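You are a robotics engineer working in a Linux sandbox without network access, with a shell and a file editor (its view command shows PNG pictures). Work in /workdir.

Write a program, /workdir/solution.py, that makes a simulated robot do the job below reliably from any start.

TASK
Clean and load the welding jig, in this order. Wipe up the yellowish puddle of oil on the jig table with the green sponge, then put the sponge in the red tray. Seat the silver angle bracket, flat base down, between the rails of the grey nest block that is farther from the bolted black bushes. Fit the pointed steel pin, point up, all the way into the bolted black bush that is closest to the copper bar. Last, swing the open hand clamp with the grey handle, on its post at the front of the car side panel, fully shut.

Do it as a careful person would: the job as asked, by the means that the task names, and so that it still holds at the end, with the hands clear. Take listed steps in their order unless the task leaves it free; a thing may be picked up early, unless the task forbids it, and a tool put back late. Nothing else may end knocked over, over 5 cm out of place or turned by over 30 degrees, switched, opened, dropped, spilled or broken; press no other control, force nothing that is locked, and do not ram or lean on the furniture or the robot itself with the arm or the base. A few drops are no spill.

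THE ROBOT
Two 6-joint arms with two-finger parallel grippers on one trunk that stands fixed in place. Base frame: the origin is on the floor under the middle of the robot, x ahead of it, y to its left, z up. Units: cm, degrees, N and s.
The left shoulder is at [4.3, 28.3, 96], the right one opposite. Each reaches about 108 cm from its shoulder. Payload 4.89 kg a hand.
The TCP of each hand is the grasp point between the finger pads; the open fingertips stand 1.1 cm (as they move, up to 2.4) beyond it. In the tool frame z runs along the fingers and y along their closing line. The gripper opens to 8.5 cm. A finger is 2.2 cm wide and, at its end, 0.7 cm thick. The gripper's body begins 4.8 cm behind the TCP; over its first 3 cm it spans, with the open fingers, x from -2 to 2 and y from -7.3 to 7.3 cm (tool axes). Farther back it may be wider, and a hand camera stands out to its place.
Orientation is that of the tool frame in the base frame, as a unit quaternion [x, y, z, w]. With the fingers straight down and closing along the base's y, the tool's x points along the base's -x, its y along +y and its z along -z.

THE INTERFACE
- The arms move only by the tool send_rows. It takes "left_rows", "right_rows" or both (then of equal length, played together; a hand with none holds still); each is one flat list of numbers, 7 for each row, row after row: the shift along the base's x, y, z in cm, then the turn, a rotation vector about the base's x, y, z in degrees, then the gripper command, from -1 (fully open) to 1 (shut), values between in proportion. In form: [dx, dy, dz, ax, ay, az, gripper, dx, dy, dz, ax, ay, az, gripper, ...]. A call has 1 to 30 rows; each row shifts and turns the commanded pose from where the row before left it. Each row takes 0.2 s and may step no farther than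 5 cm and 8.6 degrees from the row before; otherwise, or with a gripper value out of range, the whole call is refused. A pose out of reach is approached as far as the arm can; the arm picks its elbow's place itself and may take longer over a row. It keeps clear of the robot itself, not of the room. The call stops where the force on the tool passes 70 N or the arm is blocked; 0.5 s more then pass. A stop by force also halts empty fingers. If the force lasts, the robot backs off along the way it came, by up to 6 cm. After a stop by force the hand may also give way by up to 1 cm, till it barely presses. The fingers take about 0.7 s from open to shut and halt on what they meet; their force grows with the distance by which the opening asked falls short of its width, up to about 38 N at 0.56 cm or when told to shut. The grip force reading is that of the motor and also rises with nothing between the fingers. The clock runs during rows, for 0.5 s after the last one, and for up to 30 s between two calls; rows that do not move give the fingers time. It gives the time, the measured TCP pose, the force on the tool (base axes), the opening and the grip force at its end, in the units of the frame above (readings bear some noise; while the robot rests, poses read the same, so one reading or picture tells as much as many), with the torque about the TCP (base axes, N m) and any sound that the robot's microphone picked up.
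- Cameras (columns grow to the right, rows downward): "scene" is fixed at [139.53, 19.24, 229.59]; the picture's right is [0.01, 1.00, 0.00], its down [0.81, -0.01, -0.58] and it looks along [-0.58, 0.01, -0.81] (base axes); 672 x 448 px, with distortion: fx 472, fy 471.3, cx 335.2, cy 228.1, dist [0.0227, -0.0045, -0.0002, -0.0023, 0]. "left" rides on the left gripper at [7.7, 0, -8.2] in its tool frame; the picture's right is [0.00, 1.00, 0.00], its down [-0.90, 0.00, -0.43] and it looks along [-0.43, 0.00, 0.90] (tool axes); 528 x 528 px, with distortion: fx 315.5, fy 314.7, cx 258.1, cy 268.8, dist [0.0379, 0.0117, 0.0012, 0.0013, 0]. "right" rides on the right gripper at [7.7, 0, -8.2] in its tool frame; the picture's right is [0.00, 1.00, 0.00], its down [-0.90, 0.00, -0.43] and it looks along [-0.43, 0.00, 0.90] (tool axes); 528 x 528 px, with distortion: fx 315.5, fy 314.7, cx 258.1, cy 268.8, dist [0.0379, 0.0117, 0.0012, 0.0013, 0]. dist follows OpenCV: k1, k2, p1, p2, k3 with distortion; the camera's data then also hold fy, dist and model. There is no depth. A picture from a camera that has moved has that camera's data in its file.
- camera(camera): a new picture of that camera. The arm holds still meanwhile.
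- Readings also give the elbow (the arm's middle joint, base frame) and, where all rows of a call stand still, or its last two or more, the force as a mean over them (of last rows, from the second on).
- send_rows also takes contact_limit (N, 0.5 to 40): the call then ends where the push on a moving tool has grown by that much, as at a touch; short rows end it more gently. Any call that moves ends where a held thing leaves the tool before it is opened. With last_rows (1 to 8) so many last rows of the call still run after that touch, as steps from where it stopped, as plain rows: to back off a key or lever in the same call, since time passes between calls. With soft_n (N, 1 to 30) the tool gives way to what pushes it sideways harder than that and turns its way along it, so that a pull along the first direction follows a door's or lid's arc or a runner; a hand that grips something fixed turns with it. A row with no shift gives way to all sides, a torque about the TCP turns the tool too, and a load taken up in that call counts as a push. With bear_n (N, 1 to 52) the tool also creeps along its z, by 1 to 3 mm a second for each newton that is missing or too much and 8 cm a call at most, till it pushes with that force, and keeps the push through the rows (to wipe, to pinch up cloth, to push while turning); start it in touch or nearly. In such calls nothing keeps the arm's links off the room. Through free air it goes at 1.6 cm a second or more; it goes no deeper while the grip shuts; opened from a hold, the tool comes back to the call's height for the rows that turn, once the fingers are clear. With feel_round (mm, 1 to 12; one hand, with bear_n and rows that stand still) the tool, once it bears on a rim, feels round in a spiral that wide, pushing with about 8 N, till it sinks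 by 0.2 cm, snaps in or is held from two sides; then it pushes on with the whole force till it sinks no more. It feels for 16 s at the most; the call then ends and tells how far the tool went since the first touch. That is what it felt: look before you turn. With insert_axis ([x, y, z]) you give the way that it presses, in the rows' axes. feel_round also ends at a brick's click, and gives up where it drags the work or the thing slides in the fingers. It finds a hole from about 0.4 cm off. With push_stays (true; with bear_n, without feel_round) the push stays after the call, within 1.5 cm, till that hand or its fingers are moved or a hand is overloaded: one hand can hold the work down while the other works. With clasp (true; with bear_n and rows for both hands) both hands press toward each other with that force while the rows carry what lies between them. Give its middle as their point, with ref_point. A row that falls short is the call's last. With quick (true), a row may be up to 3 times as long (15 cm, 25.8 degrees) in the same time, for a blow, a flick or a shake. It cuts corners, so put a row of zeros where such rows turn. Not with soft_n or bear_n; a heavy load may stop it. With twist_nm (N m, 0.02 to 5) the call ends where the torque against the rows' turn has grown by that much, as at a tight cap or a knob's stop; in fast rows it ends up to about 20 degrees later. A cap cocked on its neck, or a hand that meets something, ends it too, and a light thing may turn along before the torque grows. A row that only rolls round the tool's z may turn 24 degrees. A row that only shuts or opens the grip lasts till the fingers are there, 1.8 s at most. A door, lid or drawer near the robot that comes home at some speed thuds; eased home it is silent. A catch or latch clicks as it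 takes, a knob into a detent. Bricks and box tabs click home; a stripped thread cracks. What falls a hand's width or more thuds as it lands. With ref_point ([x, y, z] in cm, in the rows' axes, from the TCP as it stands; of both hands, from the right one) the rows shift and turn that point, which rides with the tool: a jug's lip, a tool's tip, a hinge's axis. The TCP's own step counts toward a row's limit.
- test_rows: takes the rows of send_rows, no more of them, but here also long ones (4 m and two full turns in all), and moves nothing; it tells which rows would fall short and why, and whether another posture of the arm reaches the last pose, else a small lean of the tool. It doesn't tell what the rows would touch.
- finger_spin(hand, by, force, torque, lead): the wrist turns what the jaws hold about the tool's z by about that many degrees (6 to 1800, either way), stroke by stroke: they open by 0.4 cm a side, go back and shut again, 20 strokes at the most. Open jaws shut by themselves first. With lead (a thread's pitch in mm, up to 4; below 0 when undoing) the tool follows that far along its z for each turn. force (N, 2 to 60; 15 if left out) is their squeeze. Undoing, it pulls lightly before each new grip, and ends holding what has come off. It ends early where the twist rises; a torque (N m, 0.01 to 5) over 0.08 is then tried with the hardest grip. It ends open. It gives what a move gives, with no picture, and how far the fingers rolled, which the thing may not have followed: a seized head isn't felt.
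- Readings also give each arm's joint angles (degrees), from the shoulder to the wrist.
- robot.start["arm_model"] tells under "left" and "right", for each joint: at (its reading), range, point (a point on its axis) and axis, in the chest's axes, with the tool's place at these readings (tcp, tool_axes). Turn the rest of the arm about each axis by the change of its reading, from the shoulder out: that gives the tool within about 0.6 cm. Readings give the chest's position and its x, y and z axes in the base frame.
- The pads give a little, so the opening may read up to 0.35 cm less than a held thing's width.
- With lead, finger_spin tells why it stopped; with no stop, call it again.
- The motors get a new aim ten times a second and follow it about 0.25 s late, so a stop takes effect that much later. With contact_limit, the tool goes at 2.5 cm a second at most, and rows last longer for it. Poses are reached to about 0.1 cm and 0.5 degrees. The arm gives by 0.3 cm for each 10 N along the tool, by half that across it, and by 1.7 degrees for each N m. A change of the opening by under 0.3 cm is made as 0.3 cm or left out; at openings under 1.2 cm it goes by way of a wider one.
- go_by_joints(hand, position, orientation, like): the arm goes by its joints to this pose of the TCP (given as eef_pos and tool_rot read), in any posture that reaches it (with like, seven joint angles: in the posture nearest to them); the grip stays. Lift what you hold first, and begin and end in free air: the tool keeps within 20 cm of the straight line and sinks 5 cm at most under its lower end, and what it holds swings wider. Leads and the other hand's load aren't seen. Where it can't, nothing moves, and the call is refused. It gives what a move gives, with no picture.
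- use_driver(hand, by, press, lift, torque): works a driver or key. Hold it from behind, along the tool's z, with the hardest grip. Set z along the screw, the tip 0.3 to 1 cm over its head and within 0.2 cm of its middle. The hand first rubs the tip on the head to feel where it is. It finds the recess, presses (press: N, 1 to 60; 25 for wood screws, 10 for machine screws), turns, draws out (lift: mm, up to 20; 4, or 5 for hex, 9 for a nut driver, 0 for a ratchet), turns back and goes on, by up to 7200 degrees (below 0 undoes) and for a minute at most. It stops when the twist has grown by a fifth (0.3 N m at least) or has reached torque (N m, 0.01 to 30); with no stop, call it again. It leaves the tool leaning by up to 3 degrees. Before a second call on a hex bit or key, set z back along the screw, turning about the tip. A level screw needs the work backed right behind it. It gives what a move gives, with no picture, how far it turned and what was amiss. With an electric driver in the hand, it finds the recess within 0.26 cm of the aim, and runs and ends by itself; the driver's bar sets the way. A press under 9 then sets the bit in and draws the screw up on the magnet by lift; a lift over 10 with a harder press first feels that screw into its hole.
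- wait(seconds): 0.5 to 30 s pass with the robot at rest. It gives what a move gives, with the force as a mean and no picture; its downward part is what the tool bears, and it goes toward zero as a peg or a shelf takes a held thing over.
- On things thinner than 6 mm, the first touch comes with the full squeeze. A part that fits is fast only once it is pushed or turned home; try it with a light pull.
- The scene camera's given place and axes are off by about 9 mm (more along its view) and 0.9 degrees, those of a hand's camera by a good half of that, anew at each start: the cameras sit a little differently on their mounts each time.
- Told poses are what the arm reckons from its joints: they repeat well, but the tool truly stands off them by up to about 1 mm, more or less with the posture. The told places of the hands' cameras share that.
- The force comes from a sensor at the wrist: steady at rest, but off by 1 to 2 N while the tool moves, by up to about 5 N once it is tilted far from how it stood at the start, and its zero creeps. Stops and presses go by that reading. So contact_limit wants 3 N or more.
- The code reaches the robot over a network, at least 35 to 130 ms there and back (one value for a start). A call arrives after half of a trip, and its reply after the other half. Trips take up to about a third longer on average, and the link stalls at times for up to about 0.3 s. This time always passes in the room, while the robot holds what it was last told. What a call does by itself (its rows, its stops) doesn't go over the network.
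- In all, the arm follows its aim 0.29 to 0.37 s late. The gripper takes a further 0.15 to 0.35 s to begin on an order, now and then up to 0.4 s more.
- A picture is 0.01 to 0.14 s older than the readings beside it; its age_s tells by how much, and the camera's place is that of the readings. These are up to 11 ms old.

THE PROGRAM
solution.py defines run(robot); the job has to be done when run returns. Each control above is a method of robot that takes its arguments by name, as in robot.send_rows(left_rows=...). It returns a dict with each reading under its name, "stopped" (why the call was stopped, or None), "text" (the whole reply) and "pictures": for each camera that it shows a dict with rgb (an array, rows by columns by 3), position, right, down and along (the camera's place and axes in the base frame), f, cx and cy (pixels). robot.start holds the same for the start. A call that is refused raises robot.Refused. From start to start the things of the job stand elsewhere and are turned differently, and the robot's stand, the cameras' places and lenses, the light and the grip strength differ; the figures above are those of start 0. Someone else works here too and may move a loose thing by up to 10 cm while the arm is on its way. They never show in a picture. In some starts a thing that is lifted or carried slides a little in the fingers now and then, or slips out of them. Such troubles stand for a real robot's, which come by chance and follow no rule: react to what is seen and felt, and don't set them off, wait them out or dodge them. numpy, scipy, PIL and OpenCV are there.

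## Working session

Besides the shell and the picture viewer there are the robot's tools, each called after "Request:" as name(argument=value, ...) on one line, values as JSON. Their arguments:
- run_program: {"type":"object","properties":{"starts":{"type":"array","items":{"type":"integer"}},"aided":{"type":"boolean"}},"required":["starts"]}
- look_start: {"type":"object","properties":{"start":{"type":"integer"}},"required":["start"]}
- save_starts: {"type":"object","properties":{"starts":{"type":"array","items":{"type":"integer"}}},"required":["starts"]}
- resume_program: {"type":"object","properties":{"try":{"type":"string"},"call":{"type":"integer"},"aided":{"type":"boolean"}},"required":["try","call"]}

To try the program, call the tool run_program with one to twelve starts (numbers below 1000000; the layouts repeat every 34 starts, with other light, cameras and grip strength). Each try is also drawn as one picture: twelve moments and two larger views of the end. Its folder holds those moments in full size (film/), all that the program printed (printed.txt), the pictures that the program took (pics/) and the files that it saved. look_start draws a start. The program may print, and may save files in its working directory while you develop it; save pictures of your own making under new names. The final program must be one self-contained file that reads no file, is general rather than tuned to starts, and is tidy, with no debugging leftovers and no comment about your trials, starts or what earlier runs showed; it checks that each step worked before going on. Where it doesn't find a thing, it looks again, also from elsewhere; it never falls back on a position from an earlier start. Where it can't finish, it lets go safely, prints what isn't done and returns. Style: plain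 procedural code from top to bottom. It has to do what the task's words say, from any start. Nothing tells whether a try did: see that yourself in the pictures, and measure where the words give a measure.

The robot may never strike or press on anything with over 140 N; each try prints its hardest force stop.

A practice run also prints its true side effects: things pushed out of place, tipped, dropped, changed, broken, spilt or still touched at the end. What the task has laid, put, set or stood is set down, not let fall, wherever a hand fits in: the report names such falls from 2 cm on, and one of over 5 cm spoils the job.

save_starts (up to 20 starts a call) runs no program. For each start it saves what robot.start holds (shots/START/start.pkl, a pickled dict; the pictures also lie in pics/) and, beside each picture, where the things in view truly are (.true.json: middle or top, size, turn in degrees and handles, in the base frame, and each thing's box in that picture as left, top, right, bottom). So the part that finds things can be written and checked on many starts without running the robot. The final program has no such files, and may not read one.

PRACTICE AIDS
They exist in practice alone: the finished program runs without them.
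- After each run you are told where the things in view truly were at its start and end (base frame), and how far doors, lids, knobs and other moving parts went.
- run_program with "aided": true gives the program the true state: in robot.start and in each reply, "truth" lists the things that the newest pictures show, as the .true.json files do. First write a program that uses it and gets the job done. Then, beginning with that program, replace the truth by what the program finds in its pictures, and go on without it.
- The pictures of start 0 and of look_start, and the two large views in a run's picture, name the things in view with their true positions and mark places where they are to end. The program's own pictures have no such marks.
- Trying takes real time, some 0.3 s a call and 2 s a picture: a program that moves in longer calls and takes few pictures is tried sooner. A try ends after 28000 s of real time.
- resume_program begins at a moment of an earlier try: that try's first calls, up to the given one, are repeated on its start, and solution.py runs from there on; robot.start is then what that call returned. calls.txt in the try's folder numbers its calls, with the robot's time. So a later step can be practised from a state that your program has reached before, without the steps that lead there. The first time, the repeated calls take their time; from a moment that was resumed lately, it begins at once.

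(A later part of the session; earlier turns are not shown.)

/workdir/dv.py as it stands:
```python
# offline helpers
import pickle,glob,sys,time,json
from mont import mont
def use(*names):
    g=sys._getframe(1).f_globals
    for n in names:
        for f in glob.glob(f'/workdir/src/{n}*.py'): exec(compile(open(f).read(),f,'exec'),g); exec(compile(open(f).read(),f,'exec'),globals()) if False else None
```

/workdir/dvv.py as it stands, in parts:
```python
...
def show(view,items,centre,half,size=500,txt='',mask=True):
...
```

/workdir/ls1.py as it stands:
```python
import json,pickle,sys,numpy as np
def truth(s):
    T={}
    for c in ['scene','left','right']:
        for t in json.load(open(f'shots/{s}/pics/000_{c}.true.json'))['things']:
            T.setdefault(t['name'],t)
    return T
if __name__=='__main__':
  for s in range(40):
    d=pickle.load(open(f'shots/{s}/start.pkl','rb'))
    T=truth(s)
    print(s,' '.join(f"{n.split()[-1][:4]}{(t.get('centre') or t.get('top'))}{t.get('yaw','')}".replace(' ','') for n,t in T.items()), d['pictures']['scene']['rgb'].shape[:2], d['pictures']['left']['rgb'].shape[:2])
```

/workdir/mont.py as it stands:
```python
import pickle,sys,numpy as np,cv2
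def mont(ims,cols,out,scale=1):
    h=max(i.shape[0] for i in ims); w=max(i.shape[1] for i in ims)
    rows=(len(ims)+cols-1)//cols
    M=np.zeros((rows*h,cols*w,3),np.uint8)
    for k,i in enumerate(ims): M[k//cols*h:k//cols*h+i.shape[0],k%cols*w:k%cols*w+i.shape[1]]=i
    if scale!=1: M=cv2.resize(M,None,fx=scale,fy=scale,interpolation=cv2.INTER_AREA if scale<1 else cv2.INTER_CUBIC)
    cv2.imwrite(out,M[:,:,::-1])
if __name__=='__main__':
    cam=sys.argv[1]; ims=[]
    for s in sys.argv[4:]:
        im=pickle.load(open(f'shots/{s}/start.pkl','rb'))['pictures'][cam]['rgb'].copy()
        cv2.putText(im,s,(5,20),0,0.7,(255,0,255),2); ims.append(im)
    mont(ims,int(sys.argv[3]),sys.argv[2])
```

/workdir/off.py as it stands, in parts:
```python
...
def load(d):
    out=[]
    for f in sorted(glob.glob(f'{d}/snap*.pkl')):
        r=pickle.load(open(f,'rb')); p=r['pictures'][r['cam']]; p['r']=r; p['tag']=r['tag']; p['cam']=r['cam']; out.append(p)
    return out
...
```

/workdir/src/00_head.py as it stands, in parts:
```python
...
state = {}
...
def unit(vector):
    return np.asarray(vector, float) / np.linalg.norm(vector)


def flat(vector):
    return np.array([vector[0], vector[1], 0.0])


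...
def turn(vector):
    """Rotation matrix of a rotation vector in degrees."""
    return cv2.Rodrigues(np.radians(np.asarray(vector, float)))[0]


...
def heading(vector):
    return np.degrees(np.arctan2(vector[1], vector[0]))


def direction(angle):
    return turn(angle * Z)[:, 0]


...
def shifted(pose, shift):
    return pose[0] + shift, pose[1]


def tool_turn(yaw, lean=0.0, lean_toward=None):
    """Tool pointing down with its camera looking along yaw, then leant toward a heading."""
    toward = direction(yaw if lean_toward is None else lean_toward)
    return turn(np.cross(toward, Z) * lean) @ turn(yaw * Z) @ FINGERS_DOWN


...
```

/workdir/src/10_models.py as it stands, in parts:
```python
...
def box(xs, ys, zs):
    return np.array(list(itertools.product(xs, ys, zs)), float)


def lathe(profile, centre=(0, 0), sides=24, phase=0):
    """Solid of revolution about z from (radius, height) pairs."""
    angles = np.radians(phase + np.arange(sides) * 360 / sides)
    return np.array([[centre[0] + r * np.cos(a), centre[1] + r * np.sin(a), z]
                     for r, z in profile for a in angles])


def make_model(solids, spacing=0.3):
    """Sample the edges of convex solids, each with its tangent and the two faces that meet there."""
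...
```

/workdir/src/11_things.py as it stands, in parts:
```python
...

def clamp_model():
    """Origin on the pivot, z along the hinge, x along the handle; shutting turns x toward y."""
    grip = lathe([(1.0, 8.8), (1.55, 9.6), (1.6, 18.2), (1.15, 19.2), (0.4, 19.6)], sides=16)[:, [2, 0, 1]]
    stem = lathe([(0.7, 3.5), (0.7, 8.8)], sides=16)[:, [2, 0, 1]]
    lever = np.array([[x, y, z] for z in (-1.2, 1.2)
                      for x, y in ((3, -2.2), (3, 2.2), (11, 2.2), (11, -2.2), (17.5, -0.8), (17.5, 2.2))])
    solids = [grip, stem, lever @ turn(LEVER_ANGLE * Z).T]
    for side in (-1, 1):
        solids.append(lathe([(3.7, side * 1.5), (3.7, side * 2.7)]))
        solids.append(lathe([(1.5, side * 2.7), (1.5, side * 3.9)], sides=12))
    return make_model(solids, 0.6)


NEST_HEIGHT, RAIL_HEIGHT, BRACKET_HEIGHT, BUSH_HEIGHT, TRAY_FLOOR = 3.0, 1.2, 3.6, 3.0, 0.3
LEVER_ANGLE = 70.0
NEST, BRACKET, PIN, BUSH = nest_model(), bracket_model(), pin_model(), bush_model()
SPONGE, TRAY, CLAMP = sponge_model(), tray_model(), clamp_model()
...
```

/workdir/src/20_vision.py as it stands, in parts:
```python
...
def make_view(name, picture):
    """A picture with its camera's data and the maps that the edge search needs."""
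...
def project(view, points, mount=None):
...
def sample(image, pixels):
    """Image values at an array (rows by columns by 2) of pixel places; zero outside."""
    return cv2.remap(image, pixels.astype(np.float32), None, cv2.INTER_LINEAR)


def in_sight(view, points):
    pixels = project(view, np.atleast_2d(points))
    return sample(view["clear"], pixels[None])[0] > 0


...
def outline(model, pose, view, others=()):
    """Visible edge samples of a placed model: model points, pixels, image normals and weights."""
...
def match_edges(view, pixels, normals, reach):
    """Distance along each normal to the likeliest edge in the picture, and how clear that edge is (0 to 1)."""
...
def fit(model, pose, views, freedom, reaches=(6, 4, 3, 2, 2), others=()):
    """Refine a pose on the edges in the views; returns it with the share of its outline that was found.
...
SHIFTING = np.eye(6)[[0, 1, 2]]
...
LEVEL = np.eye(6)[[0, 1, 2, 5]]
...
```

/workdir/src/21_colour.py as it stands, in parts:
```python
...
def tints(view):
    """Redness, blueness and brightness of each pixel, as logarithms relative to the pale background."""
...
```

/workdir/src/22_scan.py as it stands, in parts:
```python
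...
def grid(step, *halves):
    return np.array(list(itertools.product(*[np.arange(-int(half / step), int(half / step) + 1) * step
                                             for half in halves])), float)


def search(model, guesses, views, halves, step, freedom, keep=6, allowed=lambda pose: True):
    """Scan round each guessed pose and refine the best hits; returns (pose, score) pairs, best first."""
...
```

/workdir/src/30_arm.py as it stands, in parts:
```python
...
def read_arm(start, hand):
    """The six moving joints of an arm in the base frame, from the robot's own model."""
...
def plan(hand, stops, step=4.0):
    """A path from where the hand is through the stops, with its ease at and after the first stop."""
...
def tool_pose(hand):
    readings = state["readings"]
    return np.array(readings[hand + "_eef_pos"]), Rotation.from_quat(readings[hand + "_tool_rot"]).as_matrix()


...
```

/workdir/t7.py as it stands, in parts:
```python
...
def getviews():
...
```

```bash
cd /workdir && cat > t8.py <<'E'
exec(open('t7.py').read().split("if __name__")[0])
VS=getviews()
for v,p in VS[7:9]: v['mount']=np.array([-0.43,-0.2,-0.24,0.05,0.23,0.07])
P=dict(g0=9.0,gr=1.5,g1=19.0,sr=0.65,la=70.,lt=1.2,lw0=-2.2,lw1=2.2,lk=11.5,ll=18.5,le=-0.6,hr=3.7,h0=1.5,h1=2.7,nr=1.45,n1=4.1,p0=15.0,p1=18.0,pw=4.0,pt=1.1,wr=2.2,cr=2.9)
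def mk(P,sp=0.6):
    g=P
    grip = lathe([(g['gr']*.6, g['g0']), (g['gr'], g['g0']+.8), (g['gr'], g['g1']-1.2), (g['gr']*.75, g['g1']-.35), (0.4, g['g1'])], sides=16)[:, [2, 0, 1]]
    stem = lathe([(g['sr'], 3), (g['sr'], g['g0'])], sides=16)[:, [2, 0, 1]]
    lever = np.array([[x, y, z] for z in (-g['lt'], g['lt']) for x, y in ((2.5, g['lw0']), (2.5, g['lw1']), (g['lk'], g['lw0']), (g['ll'], g['le']), (g['ll'], g['lw1']))])
    pad=box((g['p0'],g['p1']),(g['lw1'],g['pw']),(-g['pt'],g['pt']))
    solids = [grip, stem, lever @ turn(g['la'] * Z).T,pad@ turn(g['la'] * Z).T]
    for side in (-1, 1):
        solids.append(lathe([(g['hr'], side * g['h0']), (g['hr'], side * g['h1'])]))
        solids.append(lathe([(g['nr'], side * g['h1']), (g['nr'], side * g['n1'])], sides=12))
    return make_model(solids, sp)
def score(M,vs):
    tot=0;L=0
    for v,p in vs:
        state['mounts'][v['name']]=v['mount']
        pts,px,n,l=outline(M,p,v)
        gap,cl=match_edges(v,px,n,4)
        tot+=(np.minimum(2*cl,1)*(np.exp(-.5*(gap/1.0)**2)+np.exp(-.5*(gap/2.5)**2))/2)@l/l.sum()
    return tot/len(vs)
def refit_left(M):
    vs=[(v,p) for v,p in VS if v['name']=='left']
    def f(m):
        for v,p in vs: v['mount']=m
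        return -score(M,vs)
    from scipy.optimize import minimize
    m=vs[0][0]['mount'].copy(); b=f(m)
    for st in (.3,.3,.15,.15,.07):
        for k in range(6):
            for s in (-1,1):
                c=m.copy(); c[k]+=s*st; x=f(c)+.005*(c@c-m@m)
                if x<b: m,b=c,f(c)
    f(m); print('left',m,b)
use_=VS[5:]
for rnd,st in enumerate((.3,.3,.15,.15,.07)):
    if rnd>=1: refit_left(mk(P)); use_=VS
    b=score(mk(P),use_)
    for k in P:
        if k in('wr','cr'): continue
        for s in (-1,1):
            while True:
                Q=dict(P); Q[k]+=s*st*(3 if k=='la' else 1); x=score(mk(Q),use_)
                if x>b+2e-4: P,b=Q,x
                else: break
    print(round(b,3),{k:round(v,2) for k,v in P.items()},flush=True)
M=mk(P); ims=[]
for v,p in VS:
    state['mounts'][v['name']]=v['mount']
    q,s=fit(M,p,[v],SHIFTING,(6,4,3,2,2)); print(q[0]-p[0],round(s,2))
    d=np.linalg.norm(p[0]-v['told'][0])
    ims.append(show(v,[(M,p)],p[0]+p[1]@[5,4,0],17*315/d,600,mask=False))
mont([ims[i] for i in (2,3,4,6,9,10)],3,'v/a.png',0.9)
E
time python3 t8.py
```

```text
Traceback (most recent call last):
  File "/workdir/t8.py", line 45, in <module>
    Q=dict(P); Q[k]+=s*st*(3 if k=='la' else 1); x=score(mk(Q),use_)
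                                                         ~~^^^
  File "/workdir/t8.py", line 15, in mk
    return make_model(solids, sp)
  File "/workdir/src/10_models.py", line 19, in make_model
    hull = ConvexHull(corners)
  File "scipy/spatial/_qhull.pyx", line 2492, in scipy.spatial._qhull.ConvexHull.__init__
  File "scipy/spatial/_qhull.pyx", line 356, in scipy.spatial._qhull._Qhull.__init__
scipy.spatial._qhull.QhullError: QH6154 Qhull precision error: Initial simplex is flat (facet 2 is coplanar with the interior point)

While executing:  | qhull i Qt
Options selected for Qhull 2020.2.r 2020/08/31:
  run-id 1906224759  incidence  Qtriangulate  _pre-merge  _zero-centrum
  _max-width 2.2  Error-roundoff 1.7e-14  _one-merge 1.2e-13
  _near-inside 5.8e-13  Visible-distance 3.3e-14  U-max-coplanar 3.3e-14
  Width-outside 6.6e-14  _wide-facet 2e-13  _maxoutside 1.3e-13

precision problems (corrected unless 'Q0' or an error)
      1 degenerate hyperplanes recomputed with gaussian elimination
      1 nearly singular or axis-parallel hyperplanes

The input to qhull appears to be less than 3 dimensional, or a
computation has overflowed.

Qhull could not construct a clearly convex simplex from points:
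- p3(v4):     2    15   1.1
- p4(v3):   3.4    15  -1.1
- p0(v2):   3.4    15  -1.1
- p6(v1):     2    15  -1.1

The center point is coplanar with a facet, or a vertex is coplanar
with a neighboring facet.  The maximum round off error for
computing distances is 1.7e-14.  The center point, facets and distances
to the center point are as follows:

center point    2.675    14.82    -0.55

facet p4 p0 p6 distance= -0.55
facet p3 p0 p6 distance= -1.7e-15
facet p3 p4 p6 distance= -1.9e-15
facet p3 p4 p0 distance= -0.31

These points either have a maximum or minimum x-coordinate, or
they maximize the determinant for k coordinates.  Trial points
are first selected from points that maximize a coordinate.

The min and max coordinates for each dimension are:
  0:     1.983     3.366  difference= 1.384
  1:     14.53      15.1  difference= 0.5789
  2:      -1.1       1.1  difference=  2.2

If the input should be full dimensional, you have several options that
may determine an initial simplex:
  - use 'QJ'  to joggle the input and make it full dimensional
  - use 'QbB' to scale the points to the unit cube
  - use 'QR0' to randomly rotate the input for different maximum points
  - use 'Qs'  to search all points for the initial simplex
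  - use 'En'  to specify a maximum roundoff error less than 1.7e-14.
  - trace execution with 'T3' to see the determinant for each point.

If the input is lower dimensional:
  - use 'QJ' to joggle the input and make it full dimensional
  - use 'Qbk:0Bk:0' to delete coordinate k from the input.  You should
    pick the coordinate with the least range.  The hull will have the
    correct topology.
  - determine the flat containing the points, rotate the points
    into a coordinate plane, and delete the other coordinates.
  - add one or more points to make the input full dimensional.


real	0m7.591s
user	0m6.835s
sys	0m0.919s
```

View /workdir/v/a.png

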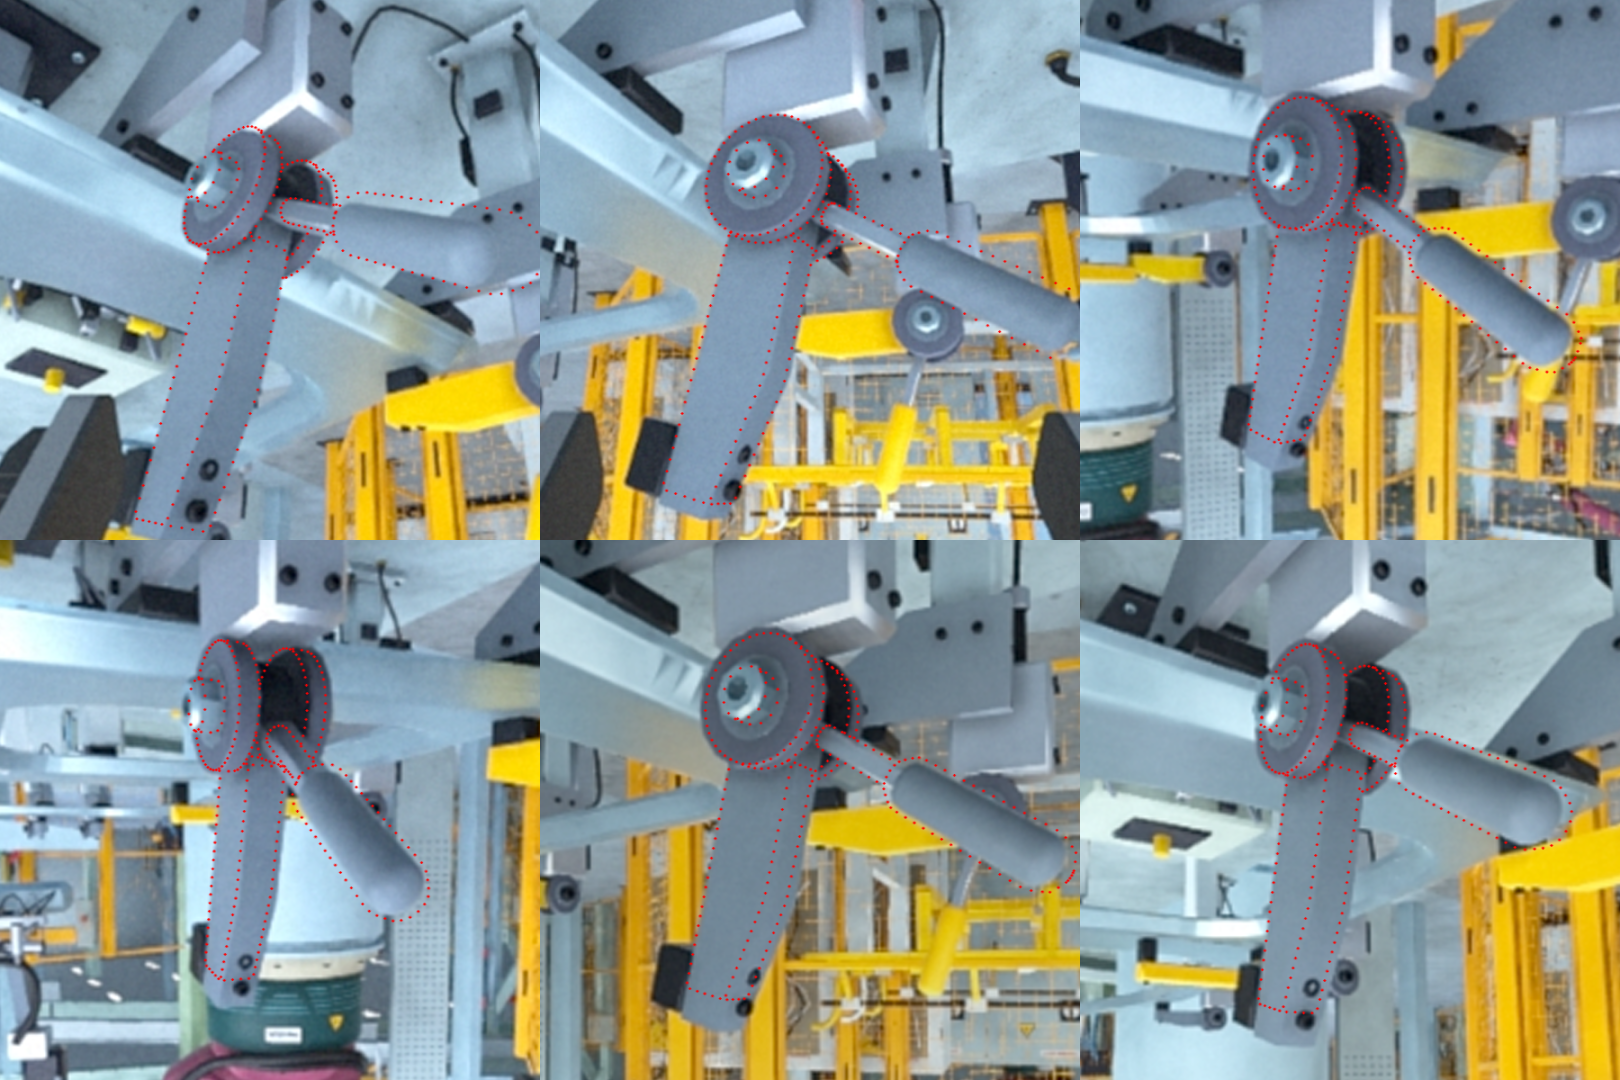

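```bash
cd /workdir && cat > t9.py <<'E'
exec(open('t7.py').read().split("if __name__")[0])
VS=getviews()
for v,p in VS[7:9]: v['mount']=np.array([-0.43,-0.2,-0.24,0.05,0.23,0.07])
ims=[]
for i,off in ((9,1.2),(9,0.0),(7,1.2),(9,2.6)):
    v,p=VS[i]; state['mounts'][v['name']]=v['mount']
    U=p[1][:,2]*np.sign((v['told'][0]-p[0])@p[1][:,2]); Vv=unit(flat(-p[1][:,0]))
    a=np.arange(-20,12,1/22); b=np.arange(22,-22,-1/22)
    if i==9 and off==0: pass
    P=p[0]+U*off+a[None,:,None]*Vv+b[:,None,None]*Z
    im=sample(v['rgb'],project(v,P)).astype(np.uint8).copy()
    for k in range(-20,22,2):
        x=int((k+20)*22); y=int((22-k)*22); c=(255,0,0) if k%10==0 else (255,150,150)
        for j in range(-20,22,2): cv2.circle(im,(x,int((22-j)*22)),2 if (k%10 or j%10) else 4,c,-1)
        cv2.putText(im,str(k),(x-8,12),0,.4,(255,0,255)); cv2.putText(im,str(k),(2,y+4),0,.4,(255,0,255))
    ims.append(im)
mont([ims[0],ims[1],ims[3]],3,'v/a.png',.85)
E
python3 t9.py
```

```text
(no output)
```

View /workdir/v/a.png

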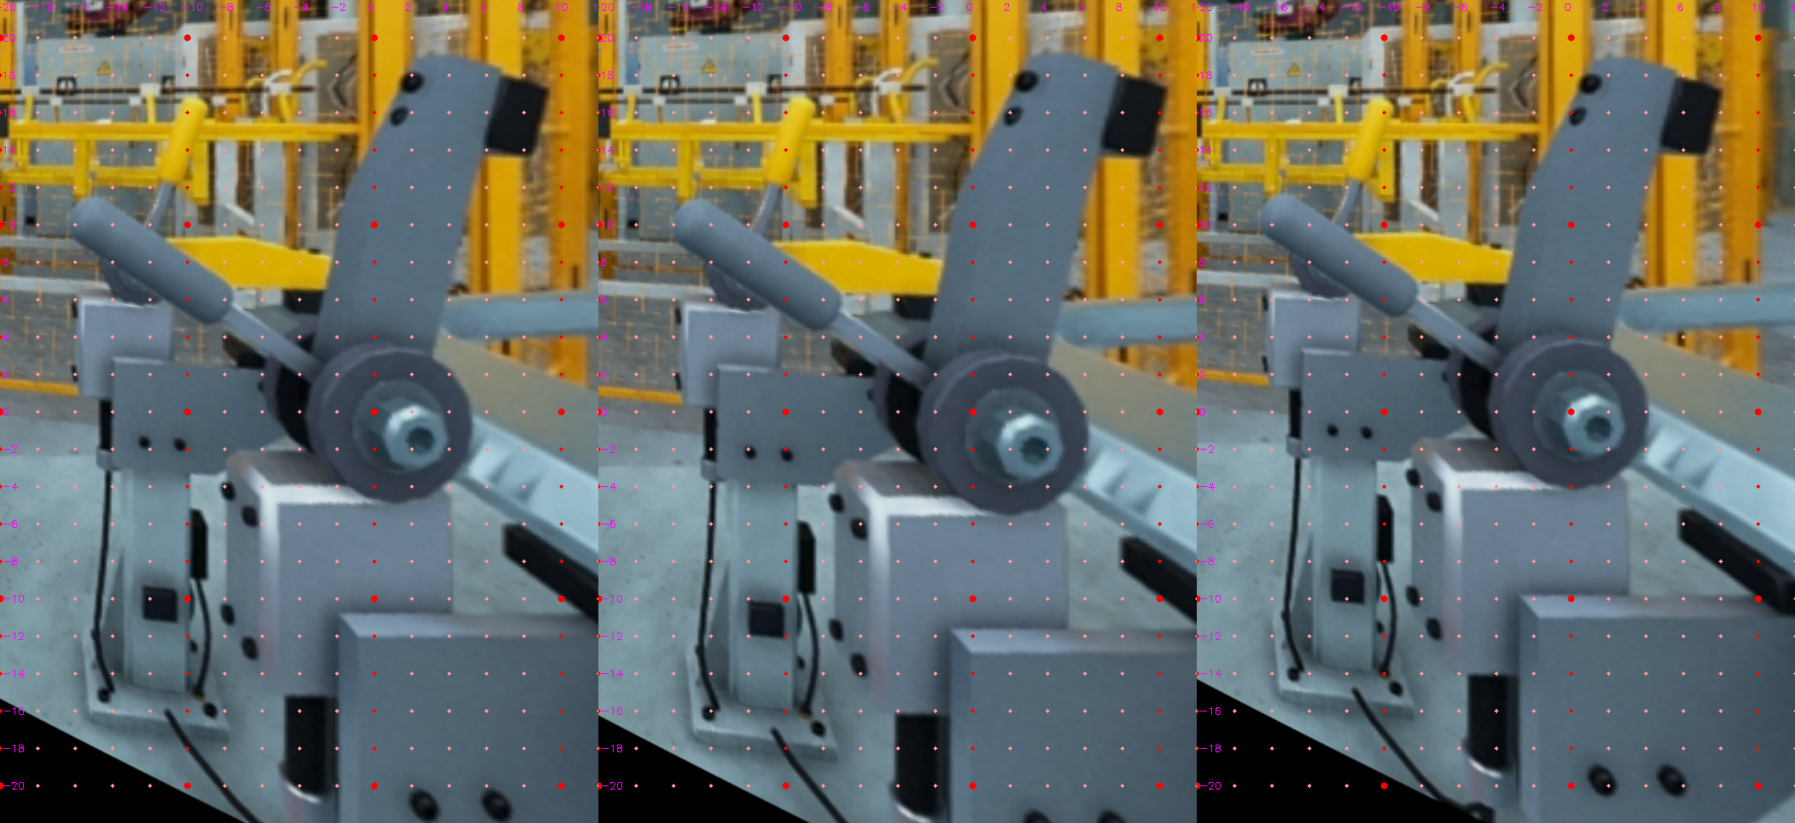

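```bash
cd /workdir && python3 - <<'E'
s=open('t8.py').read()
s=s.replace(s[s.index("P=dict("):s.index("def mk")],"P=dict(g0=9.1,gr=1.5,g1=18.8,sr=0.65,la=71.,lt=1.3,lw0=-2.2,lw1=2.1,lk=11.5,ll=19.3,le=-1.0,hr=3.7,h0=1.5,h1=2.8,nr=1.45,n1=4.3,p0=15.0,p1=19.0,pw=4.4,pt=1.2)\nP0=dict(P)\n")
s=s.replace("x=score(mk(Q),use_)","x=score(mk(Q),use_) if abs(Q[k]-P0[k])<(2.5 if k in('la','lk') else .75) else 0")
open('t8.py','w').write(s)
E
time python3 t8.py
```

```text
0.628 {'g0': 9.1, 'gr': 1.5, 'g1': 19.1, 'sr': 0.95, 'la': 69.2, 'lt': 1.3, 'lw0': -2.5, 'lw1': 2.4, 'lk': 11.5, 'll': 19.3, 'le': -1.0, 'hr': 4.0, 'h0': 1.5, 'h1': 2.8, 'nr': 1.45, 'n1': 4.3, 'p0': 15.0, 'p1': 19.0, 'pw': 5.0, 'pt': 1.2}
left [ 0.   -0.67 -0.75  0.    0.    0.  ] -0.5946807350622871
0.617 {'g0': 9.1, 'gr': 1.5, 'g1': 19.1, 'sr': 0.95, 'la': 69.2, 'lt': 1.3, 'lw0': -2.5, 'lw1': 2.4, 'lk': 11.8, 'll': 19.3, 'le': -0.7, 'hr': 4.0, 'h0': 1.5, 'h1': 2.8, 'nr': 1.45, 'n1': 4.3, 'p0': 15.3, 'p1': 19.0, 'pw': 5.0, 'pt': 1.5}
left [ 0.   -0.67 -0.6  -0.07  0.   -0.07] -0.610005698112549
0.663 {'g0': 9.25, 'gr': 1.35, 'g1': 19.25, 'sr': 0.8, 'la': 68.75, 'lt': 1.3, 'lw0': -2.5, 'lw1': 2.4, 'lk': 11.8, 'll': 19.45, 'le': -0.55, 'hr': 3.85, 'h0': 1.65, 'h1': 2.95, 'nr': 1.6, 'n1': 4.3, 'p0': 15.15, 'p1': 19.0, 'pw': 4.85, 'pt': 1.5}
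left [ 0.   -0.67 -0.6  -0.07 -0.07 -0.22] -0.6632497076506734
0.668 {'g0': 9.1, 'gr': 1.35, 'g1': 19.25, 'sr': 0.8, 'la': 68.75, 'lt': 1.3, 'lw0': -2.5, 'lw1': 2.4, 'lk': 11.65, 'll': 19.45, 'le': -0.55, 'hr': 3.85, 'h0': 1.65, 'h1': 2.95, 'nr': 1.6, 'n1': 4.3, 'p0': 15.15, 'p1': 19.0, 'pw': 4.85, 'pt': 1.5}
left [ 0.   -0.67 -0.6  -0.07 -0.07 -0.22] -0.665202558057359
0.67 {'g0': 9.1, 'gr': 1.42, 'g1': 19.25, 'sr': 0.8, 'la': 68.75, 'lt': 1.3, 'lw0': -2.5, 'lw1': 2.4, 'lk': 11.65, 'll': 19.45, 'le': -0.55, 'hr': 3.85, 'h0': 1.65, 'h1': 2.95, 'nr': 1.6, 'n1': 4.3, 'p0': 15.15, 'p1': 18.93, 'pw': 4.85, 'pt': 1.5}
[-0.11 -0.15  0.08] 0.61
[-0.06 -0.01  0.04] 0.6
[ 0.04 -0.01  0.  ] 0.62
[ 0.08  0.05 -0.01] 0.65
[ 0.07  0.12 -0.  ] 0.52
[-0.    0.17  0.03] 0.65
[-0.03  0.13 -0.01] 0.63
[-0.11  0.25  0.02] 0.61
[-0.02  0.24 -0.02] 0.59
[-0.07 -0.13  0.03] 0.59
[-0.   -0.01  0.06] 0.64
real	0m47.575s
user	0m46.793s
sys	0m0.882s
```

View /workdir/v/a.png

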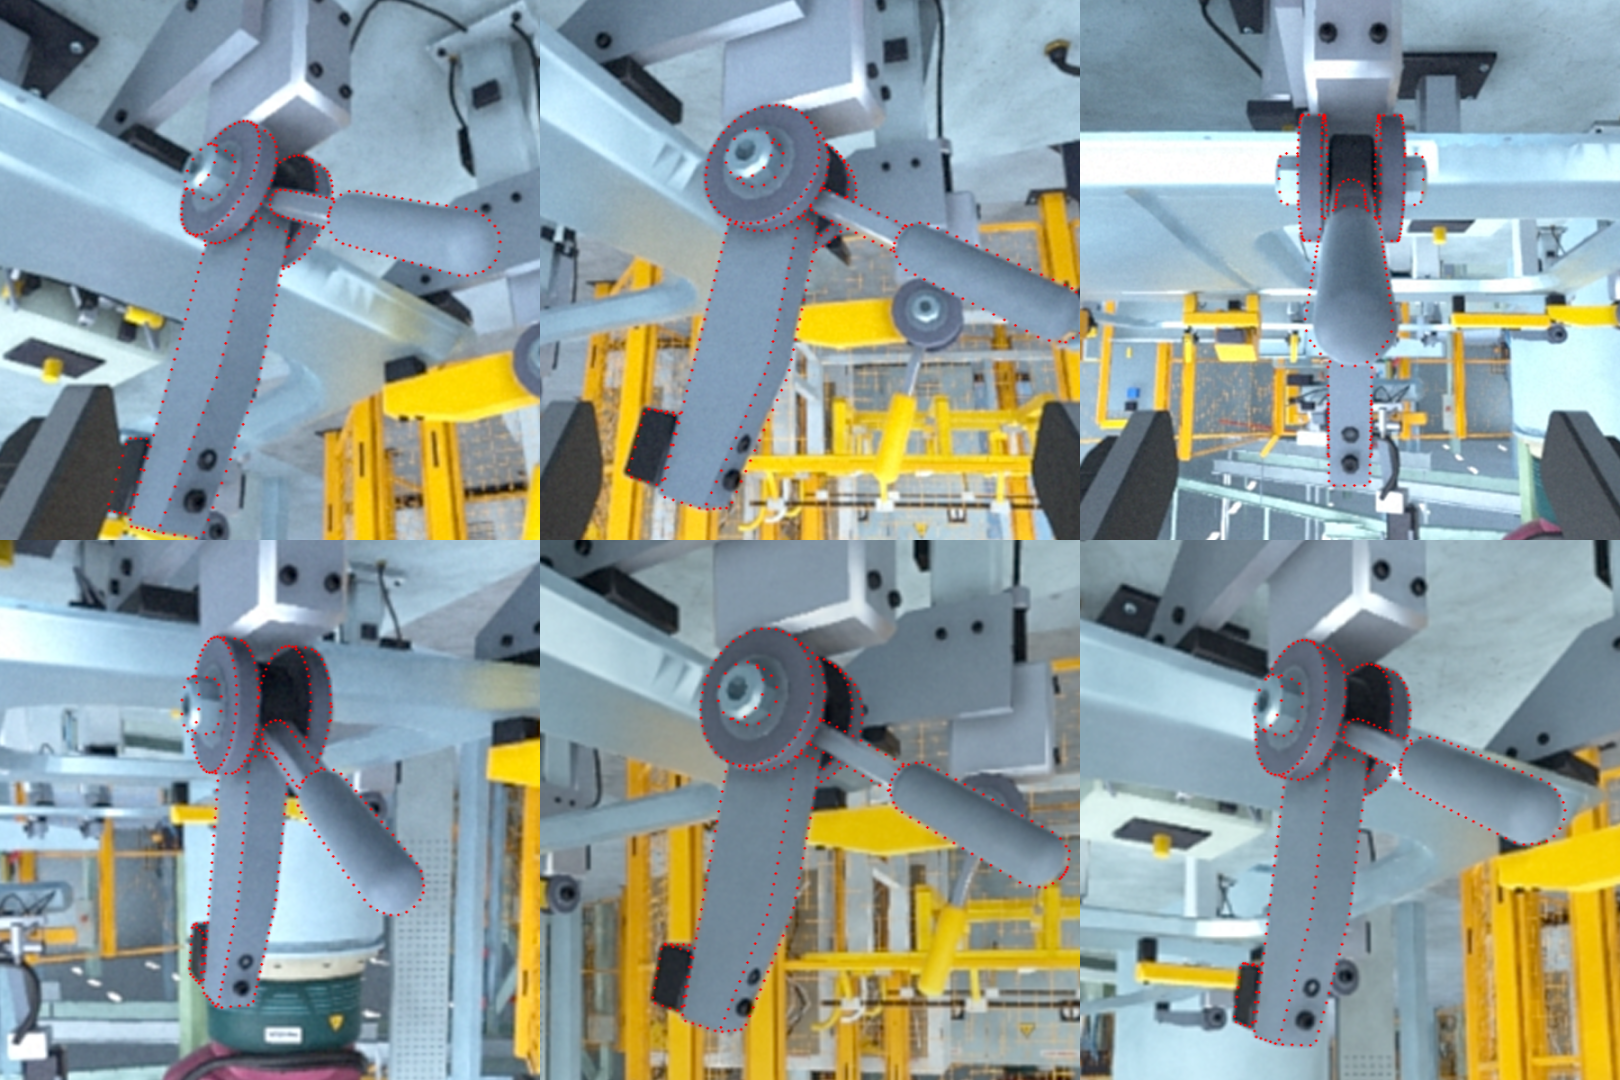

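```bash
cd /workdir && python3 - <<'E'
s=open('src/11_things.py').read()
a=s.index('def clamp_model'); b=s.index('NEST_HEIGHT, RAIL')
s=s[:a]+'''def clamp_model():
    """The swinging part: origin on the pivot, z along the hinge, x along the handle; shutting turns x toward y."""
    grip = lathe([(0.85, 9.1), (1.42, 9.9), (1.42, 18.05), (1.05, 18.9), (0.4, 19.25)], sides=16)[:, [2, 0, 1]]
    stem = lathe([(0.8, 3), (0.8, 9.1)], sides=16)[:, [2, 0, 1]]
    lever = np.array([[x, y, z] for z in (-1.3, 1.3)
                      for x, y in ((2.5, -2.5), (2.5, 2.4), (11.65, -2.5), (19.45, -0.55), (19.45, 2.4))])
    pad = box((15.15, 18.95), (2.4, 4.85), (-1.5, 1.5))
    solids = [grip, stem, lever @ turn(68.8 * Z).T, pad @ turn(68.8 * Z).T]
    for side in (-1, 1):
        solids.append(lathe([(3.85, side * 1.65), (3.85, side * 2.95)]))
        solids.append(lathe([(1.6, side * 2.95), (1.6, side * 4.3)], sides=12))
    return make_model(solids, 0.6)


'''+s[b:]
s=s.replace("LEVER_ANGLE = 70.0\n","HANDLE_OPEN, HANDLE_SHUT = 34.0, 109.0\n")
open('src/11_things.py','w').write(s)
E
cat > src/80_clamp.py <<'E'


# ---------------------------------------------------------------- step 4: the clamp

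def clamp_pose(pivot, facing, elevation):
    """A clamp whose handle stands this high above the level, and shuts toward the heading facing."""
    hinge = np.cross(Z, direction(facing))
    return pivot, turn(hinge * elevation) @ np.array([-direction(facing), Z, hinge]).T


def handle_elevation(clamp):
    return np.degrees(np.arctan2(clamp[1][2, 0], clamp[1][2, 1]))


def clamp_freedom(clamp):
    return np.vstack([LEVEL, np.r_[0, 0, 0, clamp[1][:, 2]]])


def grey_handle(clamp, view):
    points = np.linspace(10.5 * X, 17.5 * X, 8) @ clamp[1].T + clamp[0]
    red, blue, _ = np.median(sample(tints(view), project(view, points)[None])[0], axis=0)
    return in_sight(view, points).all() and abs(red) < 0.3 and abs(blue) < 0.3


def spot_clamp(view, elevations):
    """The best match to an open grey clamp along the front of the car panel, with its score."""
    jig = turn((state["back"] - 90) * Z)
    tiles = grid(8, 80, 8, 8) @ jig.T + state["front"]
    guesses = [clamp_pose(tile, state["back"], elevation) for tile in tiles[in_sight(view, tiles)]
               for elevation in elevations]
    found = search(CLAMP, guesses, [view], (4.5, 4.5, 4.5), 0.75, SHIFTING, 12, lambda pose: grey_handle(pose, view))
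    return found[0] if found else (None, 0.0)
E
cat > t10.py <<'E'
from dv import *
import ls1
use('00','10','11','2','30','80'); exec(open('dvv.py').read())
for s in range(0,40):
    d=pickle.load(open(f'shots/{s}/start.pkl','rb')); T=ls1.truth(s)
    t=T.get('front middle hand clamp')
    if not t: print(s,'none'); continue
    ax=unit(t['axis']); V=np.cross(Z,ax); state['back']=heading(V); pv=np.array(t['pivot'])
    state['front']=pv+48*ax+np.array([1.3,-2.1,2.2])
    v=make_view('scene',d['pictures']['scene']); t0=time.time()
    p,sc=spot_clamp(v,(34,))
    print(s,round(sc,2),p[0]-pv if p else None,np.linalg.norm(project(v,p[0])-project(v,pv)).round(1) if p else 0,round(time.time()-t0,1))
E
python3 t10.py
```

```text
0 0.55 [-0.43  0.55  1.6 ] 5.1 1.5
1 0.58 [-1.39  0.08 -1.58] 3.1 1.6
2 0.58 [2.77 1.04 0.42] 7.2 1.3
3 0.55 [-0.67 -0.22  1.46] 3.6 1.5
4 0.61 [ 0.37  1.51 -0.02] 3.7 1.5
5 0.57 [-1.88  2.92  1.28] 7.1 1.5
6 0.57 [-1.   -0.55  0.61] 5.3 1.6
7 0.52 [ 0.61 -2.42  0.36] 6.8 1.6
8 0.59 [-1.11  1.12 -0.14] 2.1 1.6
9 0.59 [-1.51  0.56  0.81] 3.8 1.7
10 0.59 [-1.46 -0.81 -1.7 ] 4.4 1.6
11 0.58 [ 0.72 -1.5  -1.06] 5.5 1.4
12 0.57 [0.16 0.43 2.81] 9.2 1.7
13 0.57 [-2.25 -1.78  1.03] 7.2 1.7
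14 0.53 [ 0.22  1.87 -1.28] 5.4 1.5
15 0.65 [ 1.73 -1.23 -0.51] 5.7 1.6
16 0.57 [-1.07 -0.07  0.47] 2.7 1.7
17 0.54 [-3.17 -0.21  0.73] 7.5 1.5
18 0.54 [0.1  0.49 1.45] 3.7 1.8
19 0.58 [ 1.63 -0.19 -0.69] 4.2 1.5
20 0.57 [0.9  0.09 0.97] 2.6 1.6
21 0.57 [ 1.17  0.68 -1.58] 6.3 1.6
22 0.6 [ 1.68 -0.77 -0.43] 3.4 1.6
23 0.58 [-0.2   0.46  2.77] 6.6 1.6
24 0.6 [-0.27  3.47 -1.44] 8.2 1.7
25 0.61 [-1.96 -1.45  0.29] 6.4 1.7
26 0.6 [-0.94 -0.69 -0.87] 3.2 1.6
27 0.59 [-0.27  1.04 -0.44] 2.3 1.6
28 0.51 [-0.6   0.66 -1.31] 2.9 1.6
29 0.54 [ 0.84 -1.   -3.03] 8.0 1.7
30 0.56 [-1.6   1.74 -0.84] 3.6 1.5
31 0.57 [3.02 2.38 2.72] 11.5 1.4
32 0.59 [ 0.27  0.63 -0.88] 2.5 1.6
33 0.57 [ 1.14 -1.38 -1.84] 5.6 1.6
34 0.51 [ 0.05  0.09 -1.84] 3.8 1.6
35 0.5 [ 1.03  1.39 -1.89] 5.3 1.4
36 0.54 [1.44 0.45 0.28] 3.4 1.3
37 0.6 [-1.87 -0.02  0.77] 4.2 1.5
38 0.5 [-1.45 -0.97 -1.23] 4.9 1.6
39 0.55 [-0.86 -1.67  0.83] 4.3 1.6
```

```bash
cd /workdir && cat > t11.py <<'E'
from dv import *
import ls1
use('00','10','11','2','30','80'); exec(open('dvv.py').read())
def setup(s):
    d=pickle.load(open(f'shots/{s}/start.pkl','rb')); T=ls1.truth(s)
    state.update(readings=dict(d),room=[],table=71.0,arms={h:read_arm(d,h) for h in('left','right')},grips={'left':-1,'right':-1})
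    state['aims']={h:tool_pose(h) for h in state['arms']}
    t=T['front middle hand clamp']; ax=unit(t['axis']); V=np.cross(Z,ax); state['back']=heading(V); pv=np.array(t['pivot'])
    return clamp_pose(pv,state['back'],34)
if __name__=='__main__':
  for s in (0,1,15,24,29,32,28):
    c=setup(s); print('start',s,c[0])
    for hand in('left','right'):
        row=[]
        for side in (0,180):
          for o0,o1 in ((0,0),(15,15),(30,30),(45,45),(60,60),(0,30),(15,45),(30,60),(15,60),(30,75)):
            stops=[]
            for a in (0,20,40,60,78):
                o=o0+(o1-o0)*a/78
                cp=clamp_pose(c[0],state['back'],34+a)
                stops.append((cp[0]+15*cp[1][:,0],tool_turn(state['back']+side,56-a+o,state['back'])))
            stops=[shifted(stops[0],-10*stops[0][1][:,2])]+stops+[shifted(stops[-1],-6*stops[-1][1][:,2])]
            row.append(int(plan(hand,stops)[1]))
        print('  ',hand,row[:10],row[10:])
E
python3 t11.py
```

```text
start 0 [ 45.3  55.2 117.5]
   left [-4, 17, 3, 8, -5, 36, 17, 3, 17, 3] [-4, 1, -1, -8, -7, 2, 2, -1, 2, -1]
   right [-99, -99, -99, -99, -99, -99, -99, -7, -99, -99] [-7, -99, -2, 0, -2, -99, -99, -2, -8, -2]
start 1 [ 45.3  48.1 117.5]
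   left [12, 9, -8, -5, -5, 25, 9, -8, 9, -8] [5, 8, -8, -8, -6, 10, 9, -8, 9, -8]
   right [-99, -99, -99, -99, -13, -99, -99, -99, -99, -99] [-5, -6, -3, 0, -2, -5, -99, -3, -6, -3]
start 15 [ 48.8  51.6 117.5]
   left [-99, 13, 0, 5, -10, 31, 13, 0, 13, 0] [-99, 6, 0, -8, -5, 8, 9, 0, 9, 0]
   right [-99, -99, -99, -99, -99, -99, -99, -99, -99, -4] [-8, -7, -3, 0, -2, -99, -99, -3, -10, -3]
start 24 [ 48.8  58.7 117.5]
   left [-99, 16, 19, 13, -5, 37, 27, 19, 27, 19] [0, 0, -2, -6, -8, 1, 1, -2, 1, -2]
   right [-99, -99, -99, -99, -99, -99, -99, -99, -99, -99] [-6, -99, -3, 0, -99, -99, -99, -3, -99, -3]
start 29 [ 52.3  55.2 117.5]
   left [-99, 9, 13, 17, -9, 37, 23, 13, 23, 13] [-99, 5, -1, -6, -6, 7, 7, -1, 7, -1]
   right [-99, -9, -2, -99, -99, -99, -99, -99, -99, -99] [-9, -12, -3, 0, -3, -99, -99, -3, -99, -3]
start 32 [ 55.8  51.6 117.5]
   left [-99, -5, 9, 12, -5, 32, 19, 9, 19, 9] [-99, -5, 0, -7, -7, 12, 13, 0, 13, 0]
   right [-99, -99, -99, -99, -99, -99, -99, -5, -99, -99] [-12, 0, -3, -1, -3, -99, 0, -3, 0, -3]
start 28 [ 71.   -8.  117.5]
   left [-99, -99, -99, -99, -5, -99, -99, -5, -5, 25] [-99, -99, 0, -7, -5, -99, -99, 0, -5, 0]
   right [-99, -99, -99, -99, 8, -99, -99, 35, 35, 38] [-99, -99, -1, -6, -1, -99, -99, -1, 6, -1]
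```

```bash
cd /workdir && grep -v "\] bush \[" runs/007_start28/out.txt | cut -c1-150 | tail -62
```

```text
[24] first bracket (array([ 48.96, -56.95,  70.98]), np.float64(-91.61464989477007))
[24] recognise pin False [ 46.97 -71.09  70.98] 0.6
[24] first pin (array([ 46.97, -71.09,  70.98]), np.float64(-0.012394489857604864))
[24] puddle [ 42.11 -36.99  70.98] 41.2
[27] locate sponge [ 34.3  -56.74  70.98] 0.35
[27] recognise sponge False [ 33.75 -57.3   70.98] 0.53
[31] still sponge [-0.05 -0.21  0.  ] 0.45
[34] still sponge [-0.09 -0.29  0.  ] 0.36
[41] oil [39.5] 1.0
[51] oil [] 1.0
[54] locate tray [ 44.   -11.95  70.98] 0.8
[54] recognise tray False [ 44.   -11.95  70.98] 0.8
[57] tray before [ 0.01 -0.01  0.  ] 0.58
[58] sponge down [-0.05  0.02  0.46]
[63] recognise tray False [ 44.06 -11.99  70.98] 0.69
[63] sponge in tray [5.49 3.22 3.2 ]
[66] locate bracket [ 48.97 -57.04  70.98] 0.59
[70] still bracket [-0.1  -0.01  0.  ] 0.56
[73] still bracket [ 0.01 -0.01  0.  ] 0.59
[75] gripped [ 48.9  -57.1   70.98] 0.58
[77] in hand bracket 0.64 [ 0.13  0.01 -0.09] [0.02 0.79 0.2 ]
[77] nest 0.56 [-0.04  0.01  0.  ] [ 0.  0. -0.]
[77] miss [-0.16 -0.08 -0.62] [ 0.06  0.71 -0.02]
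[79] in hand bracket 0.64 [-0.09 -0.04  0.07] [ 0.15 -0.88 -0.01]
[79] nest 0.55 [-0.03  0.02  0.  ] [0.   0.   0.13]
[79] miss [ 0.1   0.01 -0.01] [-0.09 -0.66  0.11]
[81] in hand bracket 0.64 [ 0.06  0.01 -0.01] [-0.01  0.48  0.04]
[81] nest 0.53 [-0.    0.01  0.  ] [0.  0.  0.2]
[81] miss [-0.06  0.02  0.05] [-0.01  0.39  0.2 ]
[83] in hand bracket 0.6 [ 0.01  0.01 -0.03] [-0.2   0.16  0.05]
[83] nest 0.52 [-0.03 -0.01  0.  ] [0.   0.   0.16]
[83] miss [-0.03  0.03 -0.05] [ 0.12 -0.02 -0.35]
[85] bracket down (0, 0) 1.25
[87] in hand bracket 0.65 [ 0.01 -0.   -0.  ] [ 0.06 -0.39 -0.11]
[87] nest 0.56 [-0.    0.03  0.  ] [0. 0. 0.]
[87] miss [ 0.07 -0.04 -0.19] [ 0.14 -0.33 -0.06]
[89] in hand bracket 0.64 [-0.01  0.02  0.08] [0.02 0.38 0.14]
[89] nest 0.54 [-0.02 -0.    0.  ] [0.   0.   0.05]
[89] miss [-0.04  0.04  0.08] [0.11 0.53 0.13]
[91] in hand bracket 0.64 [ 0.01  0.   -0.03] [-0.02  0.08  0.1 ]
[91] nest 0.53 [-0.02 -0.03  0.  ] [0.   0.   0.26]
[91] miss [-0.02  0.02 -0.01] [0.14 0.12 0.35]
[93] in hand bracket 0.65 [ 0.01 -0.04 -0.06] [ 0.08  0.12 -0.06]
[93] nest 0.56 [-0.04  0.    0.  ] [0.   0.   0.03]
[93] miss [-0.02 -0.   -0.06] [-0.35  0.32 -0.42]
[95] bracket down (0, 0) 0.18
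[103] seated 0.59 [-0.04 -0.02 -0.03] 1.18
[106] locate pin [ 47.03 -71.05  70.98] 0.66
[110] still pin [-0.1   0.03  0.  ] 0.89
[113] still pin [-0.02  0.01  0.  ] 0.9
[117] bush 0.67 [0.04 0.06 0.  ]
[119] in hand pin 0.71 [ 0.22 -0.02 -0.08] [ 0.42  1.25 -0.01]
[119] miss [-0.18  0.02 -2.08] 1.11
[121] in hand pin 0.75 [-0.13  0.07  0.1 ] [-0.25 -0.63 -0.32]
[121] miss [0.07 0.07 0.12] 0.49
[123] in hand pin 0.76 [-0.    0.02 -0.05] [-0.02  0.02 -0.1 ]
[123] miss [ 0.04  0.01 -0.02] 0.15
[125] in hand pin 0.76 [0.   0.01 0.01] [ 0.1  -0.04 -0.1 ]
[125] miss [-0.09  0.05  0.  ] 0.12
[127] pin down (0, 0) 2.11
[128] pin home 0.08
[136] fitted 0.73 [0.03 0.1  0.09] 0.24
```

```bash
cd /workdir && cat > t12.py <<'E'
from dv import *
use('00')
log=pickle.load(open(sys.argv[1]+'/log.pkl','rb'))
for i in eval(sys.argv[2]):
    n,k,r=log[i]
    if n=='test_rows': continue
    h=sys.argv[3] if len(sys.argv)>3 else 'right'
    print(i,n,{a:(len(b)//7 if 'rows' in a else b) for a,b in k.items()},r[h+'_eef_pos'],r[h+'_contact_force'],r[h+'_moment'],r[h+'_gripper_width'],r[h+'_grasp_force'],r['clock'],(r['stopped'] or '')[:40])
E
python3 t12.py runs/007_start28 "list(range(82,98))+list(range(124,130))"
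```

```text
82 send_rows {'right_rows': 1} [62.38, -36.06, 79.67] [0.0, -0.1, -1.8] [0.01, -0.04, 0.01] 0.26 31.8 115.4 Traceback (most recent call last):
  File "/workdir/t12.py", line 8, in <module>
    print(i,n,{a:(len(b)//7 if 'rows' in a else b) for a,b in k.items()},r[h+'_eef_pos'],r[h+'_contact_force'],r[h+'_moment'],r[h+'_gripper_width'],r[h+'_grasp_force'],r['clock'],(r['stopped'] or '')[:40])
                                                                         ~^^^^^^^^^^^^^^
KeyError: 'right_eef_pos'
```

```bash
cd /workdir && sed -i "s/    if n=='test_rows': continue/    if n in('test_rows','camera'): continue/" t12.py && python3 t12.py runs/007_start28 "list(range(82,98))+list(range(124,130))"; python3 - <<'E'
import pickle
log=pickle.load(open('/workdir/runs/007_start28/log.pkl','rb'))
print(log[83][2].keys(), log[83][2]['text'][:300]); print(log[85][2]['text'])
E
```

```text
82 send_rows {'right_rows': 1} [62.38, -36.06, 79.67] [0.0, -0.1, -1.8] [0.01, -0.04, 0.01] 0.26 31.8 115.4 
84 send_rows {'right_rows': 1} [62.37, -36.17, 79.6] [0.0, 0.0, -1.2] [0.01, -0.01, 0.0] 0.26 31.4 116.5 
85 send_rows {'right_rows': 9, 'contact_limit': 4} [62.4, -36.18, 79.22] [-0.2, 0.1, -1.5] [0.0, -0.05, 0.03] 0.26 30.6 117.9 stopped in row 4 (right hand): the force
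86 send_rows {'right_rows': 1} [62.28, -36.16, 79.81] [0.1, -0.1, -1.9] [0.02, -0.02, -0.01] 0.26 31.2 118.9 
88 send_rows {'right_rows': 1} [62.37, -36.09, 79.62] [-0.1, -0.4, -1.6] [0.06, -0.05, 0.01] 0.26 31.5 120.0 
90 send_rows {'right_rows': 1} [62.37, -36.08, 79.67] [0.0, -0.5, -1.3] [0.08, -0.03, 0.01] 0.26 31.7 121.2 
92 send_rows {'right_rows': 1} [62.38, -36.09, 79.64] [0.0, -0.3, -1.5] [0.03, -0.01, 0.0] 0.26 31.3 122.3 
94 send_rows {'right_rows': 1} [62.3, -36.06, 79.62] [0.2, -0.1, -1.5] [0.02, 0.0, -0.01] 0.26 31.0 123.5 
95 send_rows {'right_rows': 9, 'contact_limit': 4} [62.31, -36.09, 78.13] [0.2, -0.2, -1.5] [0.03, 0.02, 0.01] 0.26 31.5 125.8 stopped in row 8 (right hand): the force
96 send_rows {'right_rows': 1} [62.31, -36.09, 78.14] [0.1, 0.2, 0.0] [-0.02, 0.03, 0.01] 2.21 0.1 127.1 
97 send_rows {'right_rows': 2} [62.36, -36.11, 81.46] [0.2, -0.6, -0.5] [0.09, 0.02, 0.01] 2.21 0.1 128.2 
124 send_rows {'right_rows': 1} [57.5, -92.11, 81.29] [1.2, -0.3, -1.9] [0.05, 0.02, 0.02] 1.75 36.1 160.1 
126 send_rows {'right_rows': 1} [57.4, -91.99, 81.24] [1.2, -0.7, -1.9] [0.08, 0.05, 0.07] 1.75 36.0 161.2 
127 send_rows {'right_rows': 7, 'contact_limit': 3.5} [57.43, -91.98, 79.71] [1.1, -0.7, -1.9] [0.09, 0.04, 0.1] 1.75 35.5 163.3 
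128 send_rows {'right_rows': 9, 'contact_limit': 10} [57.42, -92.03, 77.67] [2.9, 0.7, 6.4] [0.13, -0.16, 0.09] 1.75 35.7 165.8 
129 send_rows {'right_rows': 1} [57.4, -92.03, 77.67] [1.4, -0.8, -0.8] [0.1, 0.07, 0.09] 3.6 0.0 167.8 
dict_keys(['stopped', 'text', 'taken', 'truth', 'pictures']) taken
clock: 117.9
left_eef_pos: [51.31, 28.27, 122.93]
left_tool_rot: [-0.001, 1.0, 0.001, 0.0]
left_contact_force: [-0.3, 0.1, -0.1]
left_moment: [-0.02, -0.06, 0.02]
left_gripper_width: 8.51
left_grasp_force: 0.0
left_joint angles: [0.5, -3.8, 0.0, 80.9, 77.1, 90.1, 0.5]
left_elbow: [3.2, 41.31, 138.42]
right_eef_pos: [62.4, -36.18, 79.22]
right_tool_rot: [0.707, 0.708, 0.001, 0.004]
right_contact_force: [-0.2, 0.1, -1.5]
right_moment: [0.0, -0.05, 0.03]
right_gripper_width: 0.26
right_grasp_force: 30.6
right_joint angles: [-7.7, 27.9, 0.0, 112.4, 140.8, 90.2, 82.2]
right_elbow: [25.8, -44.0, 133.5]
right joints allow a turn about the tool's z of: [90.0, -250.0]
chest position: [-0.01, 0.0, 95.99]
chest axes: [[1.0, 0.0, -0.0001], [0.0, 1.0, 0.0], [0.0001, 0.0, 1.0]]
stopped in row 4 (right hand): the force on the tool changed by as much as was asked; the commanded pose now lies on the row's line, as far along as the tool got
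```

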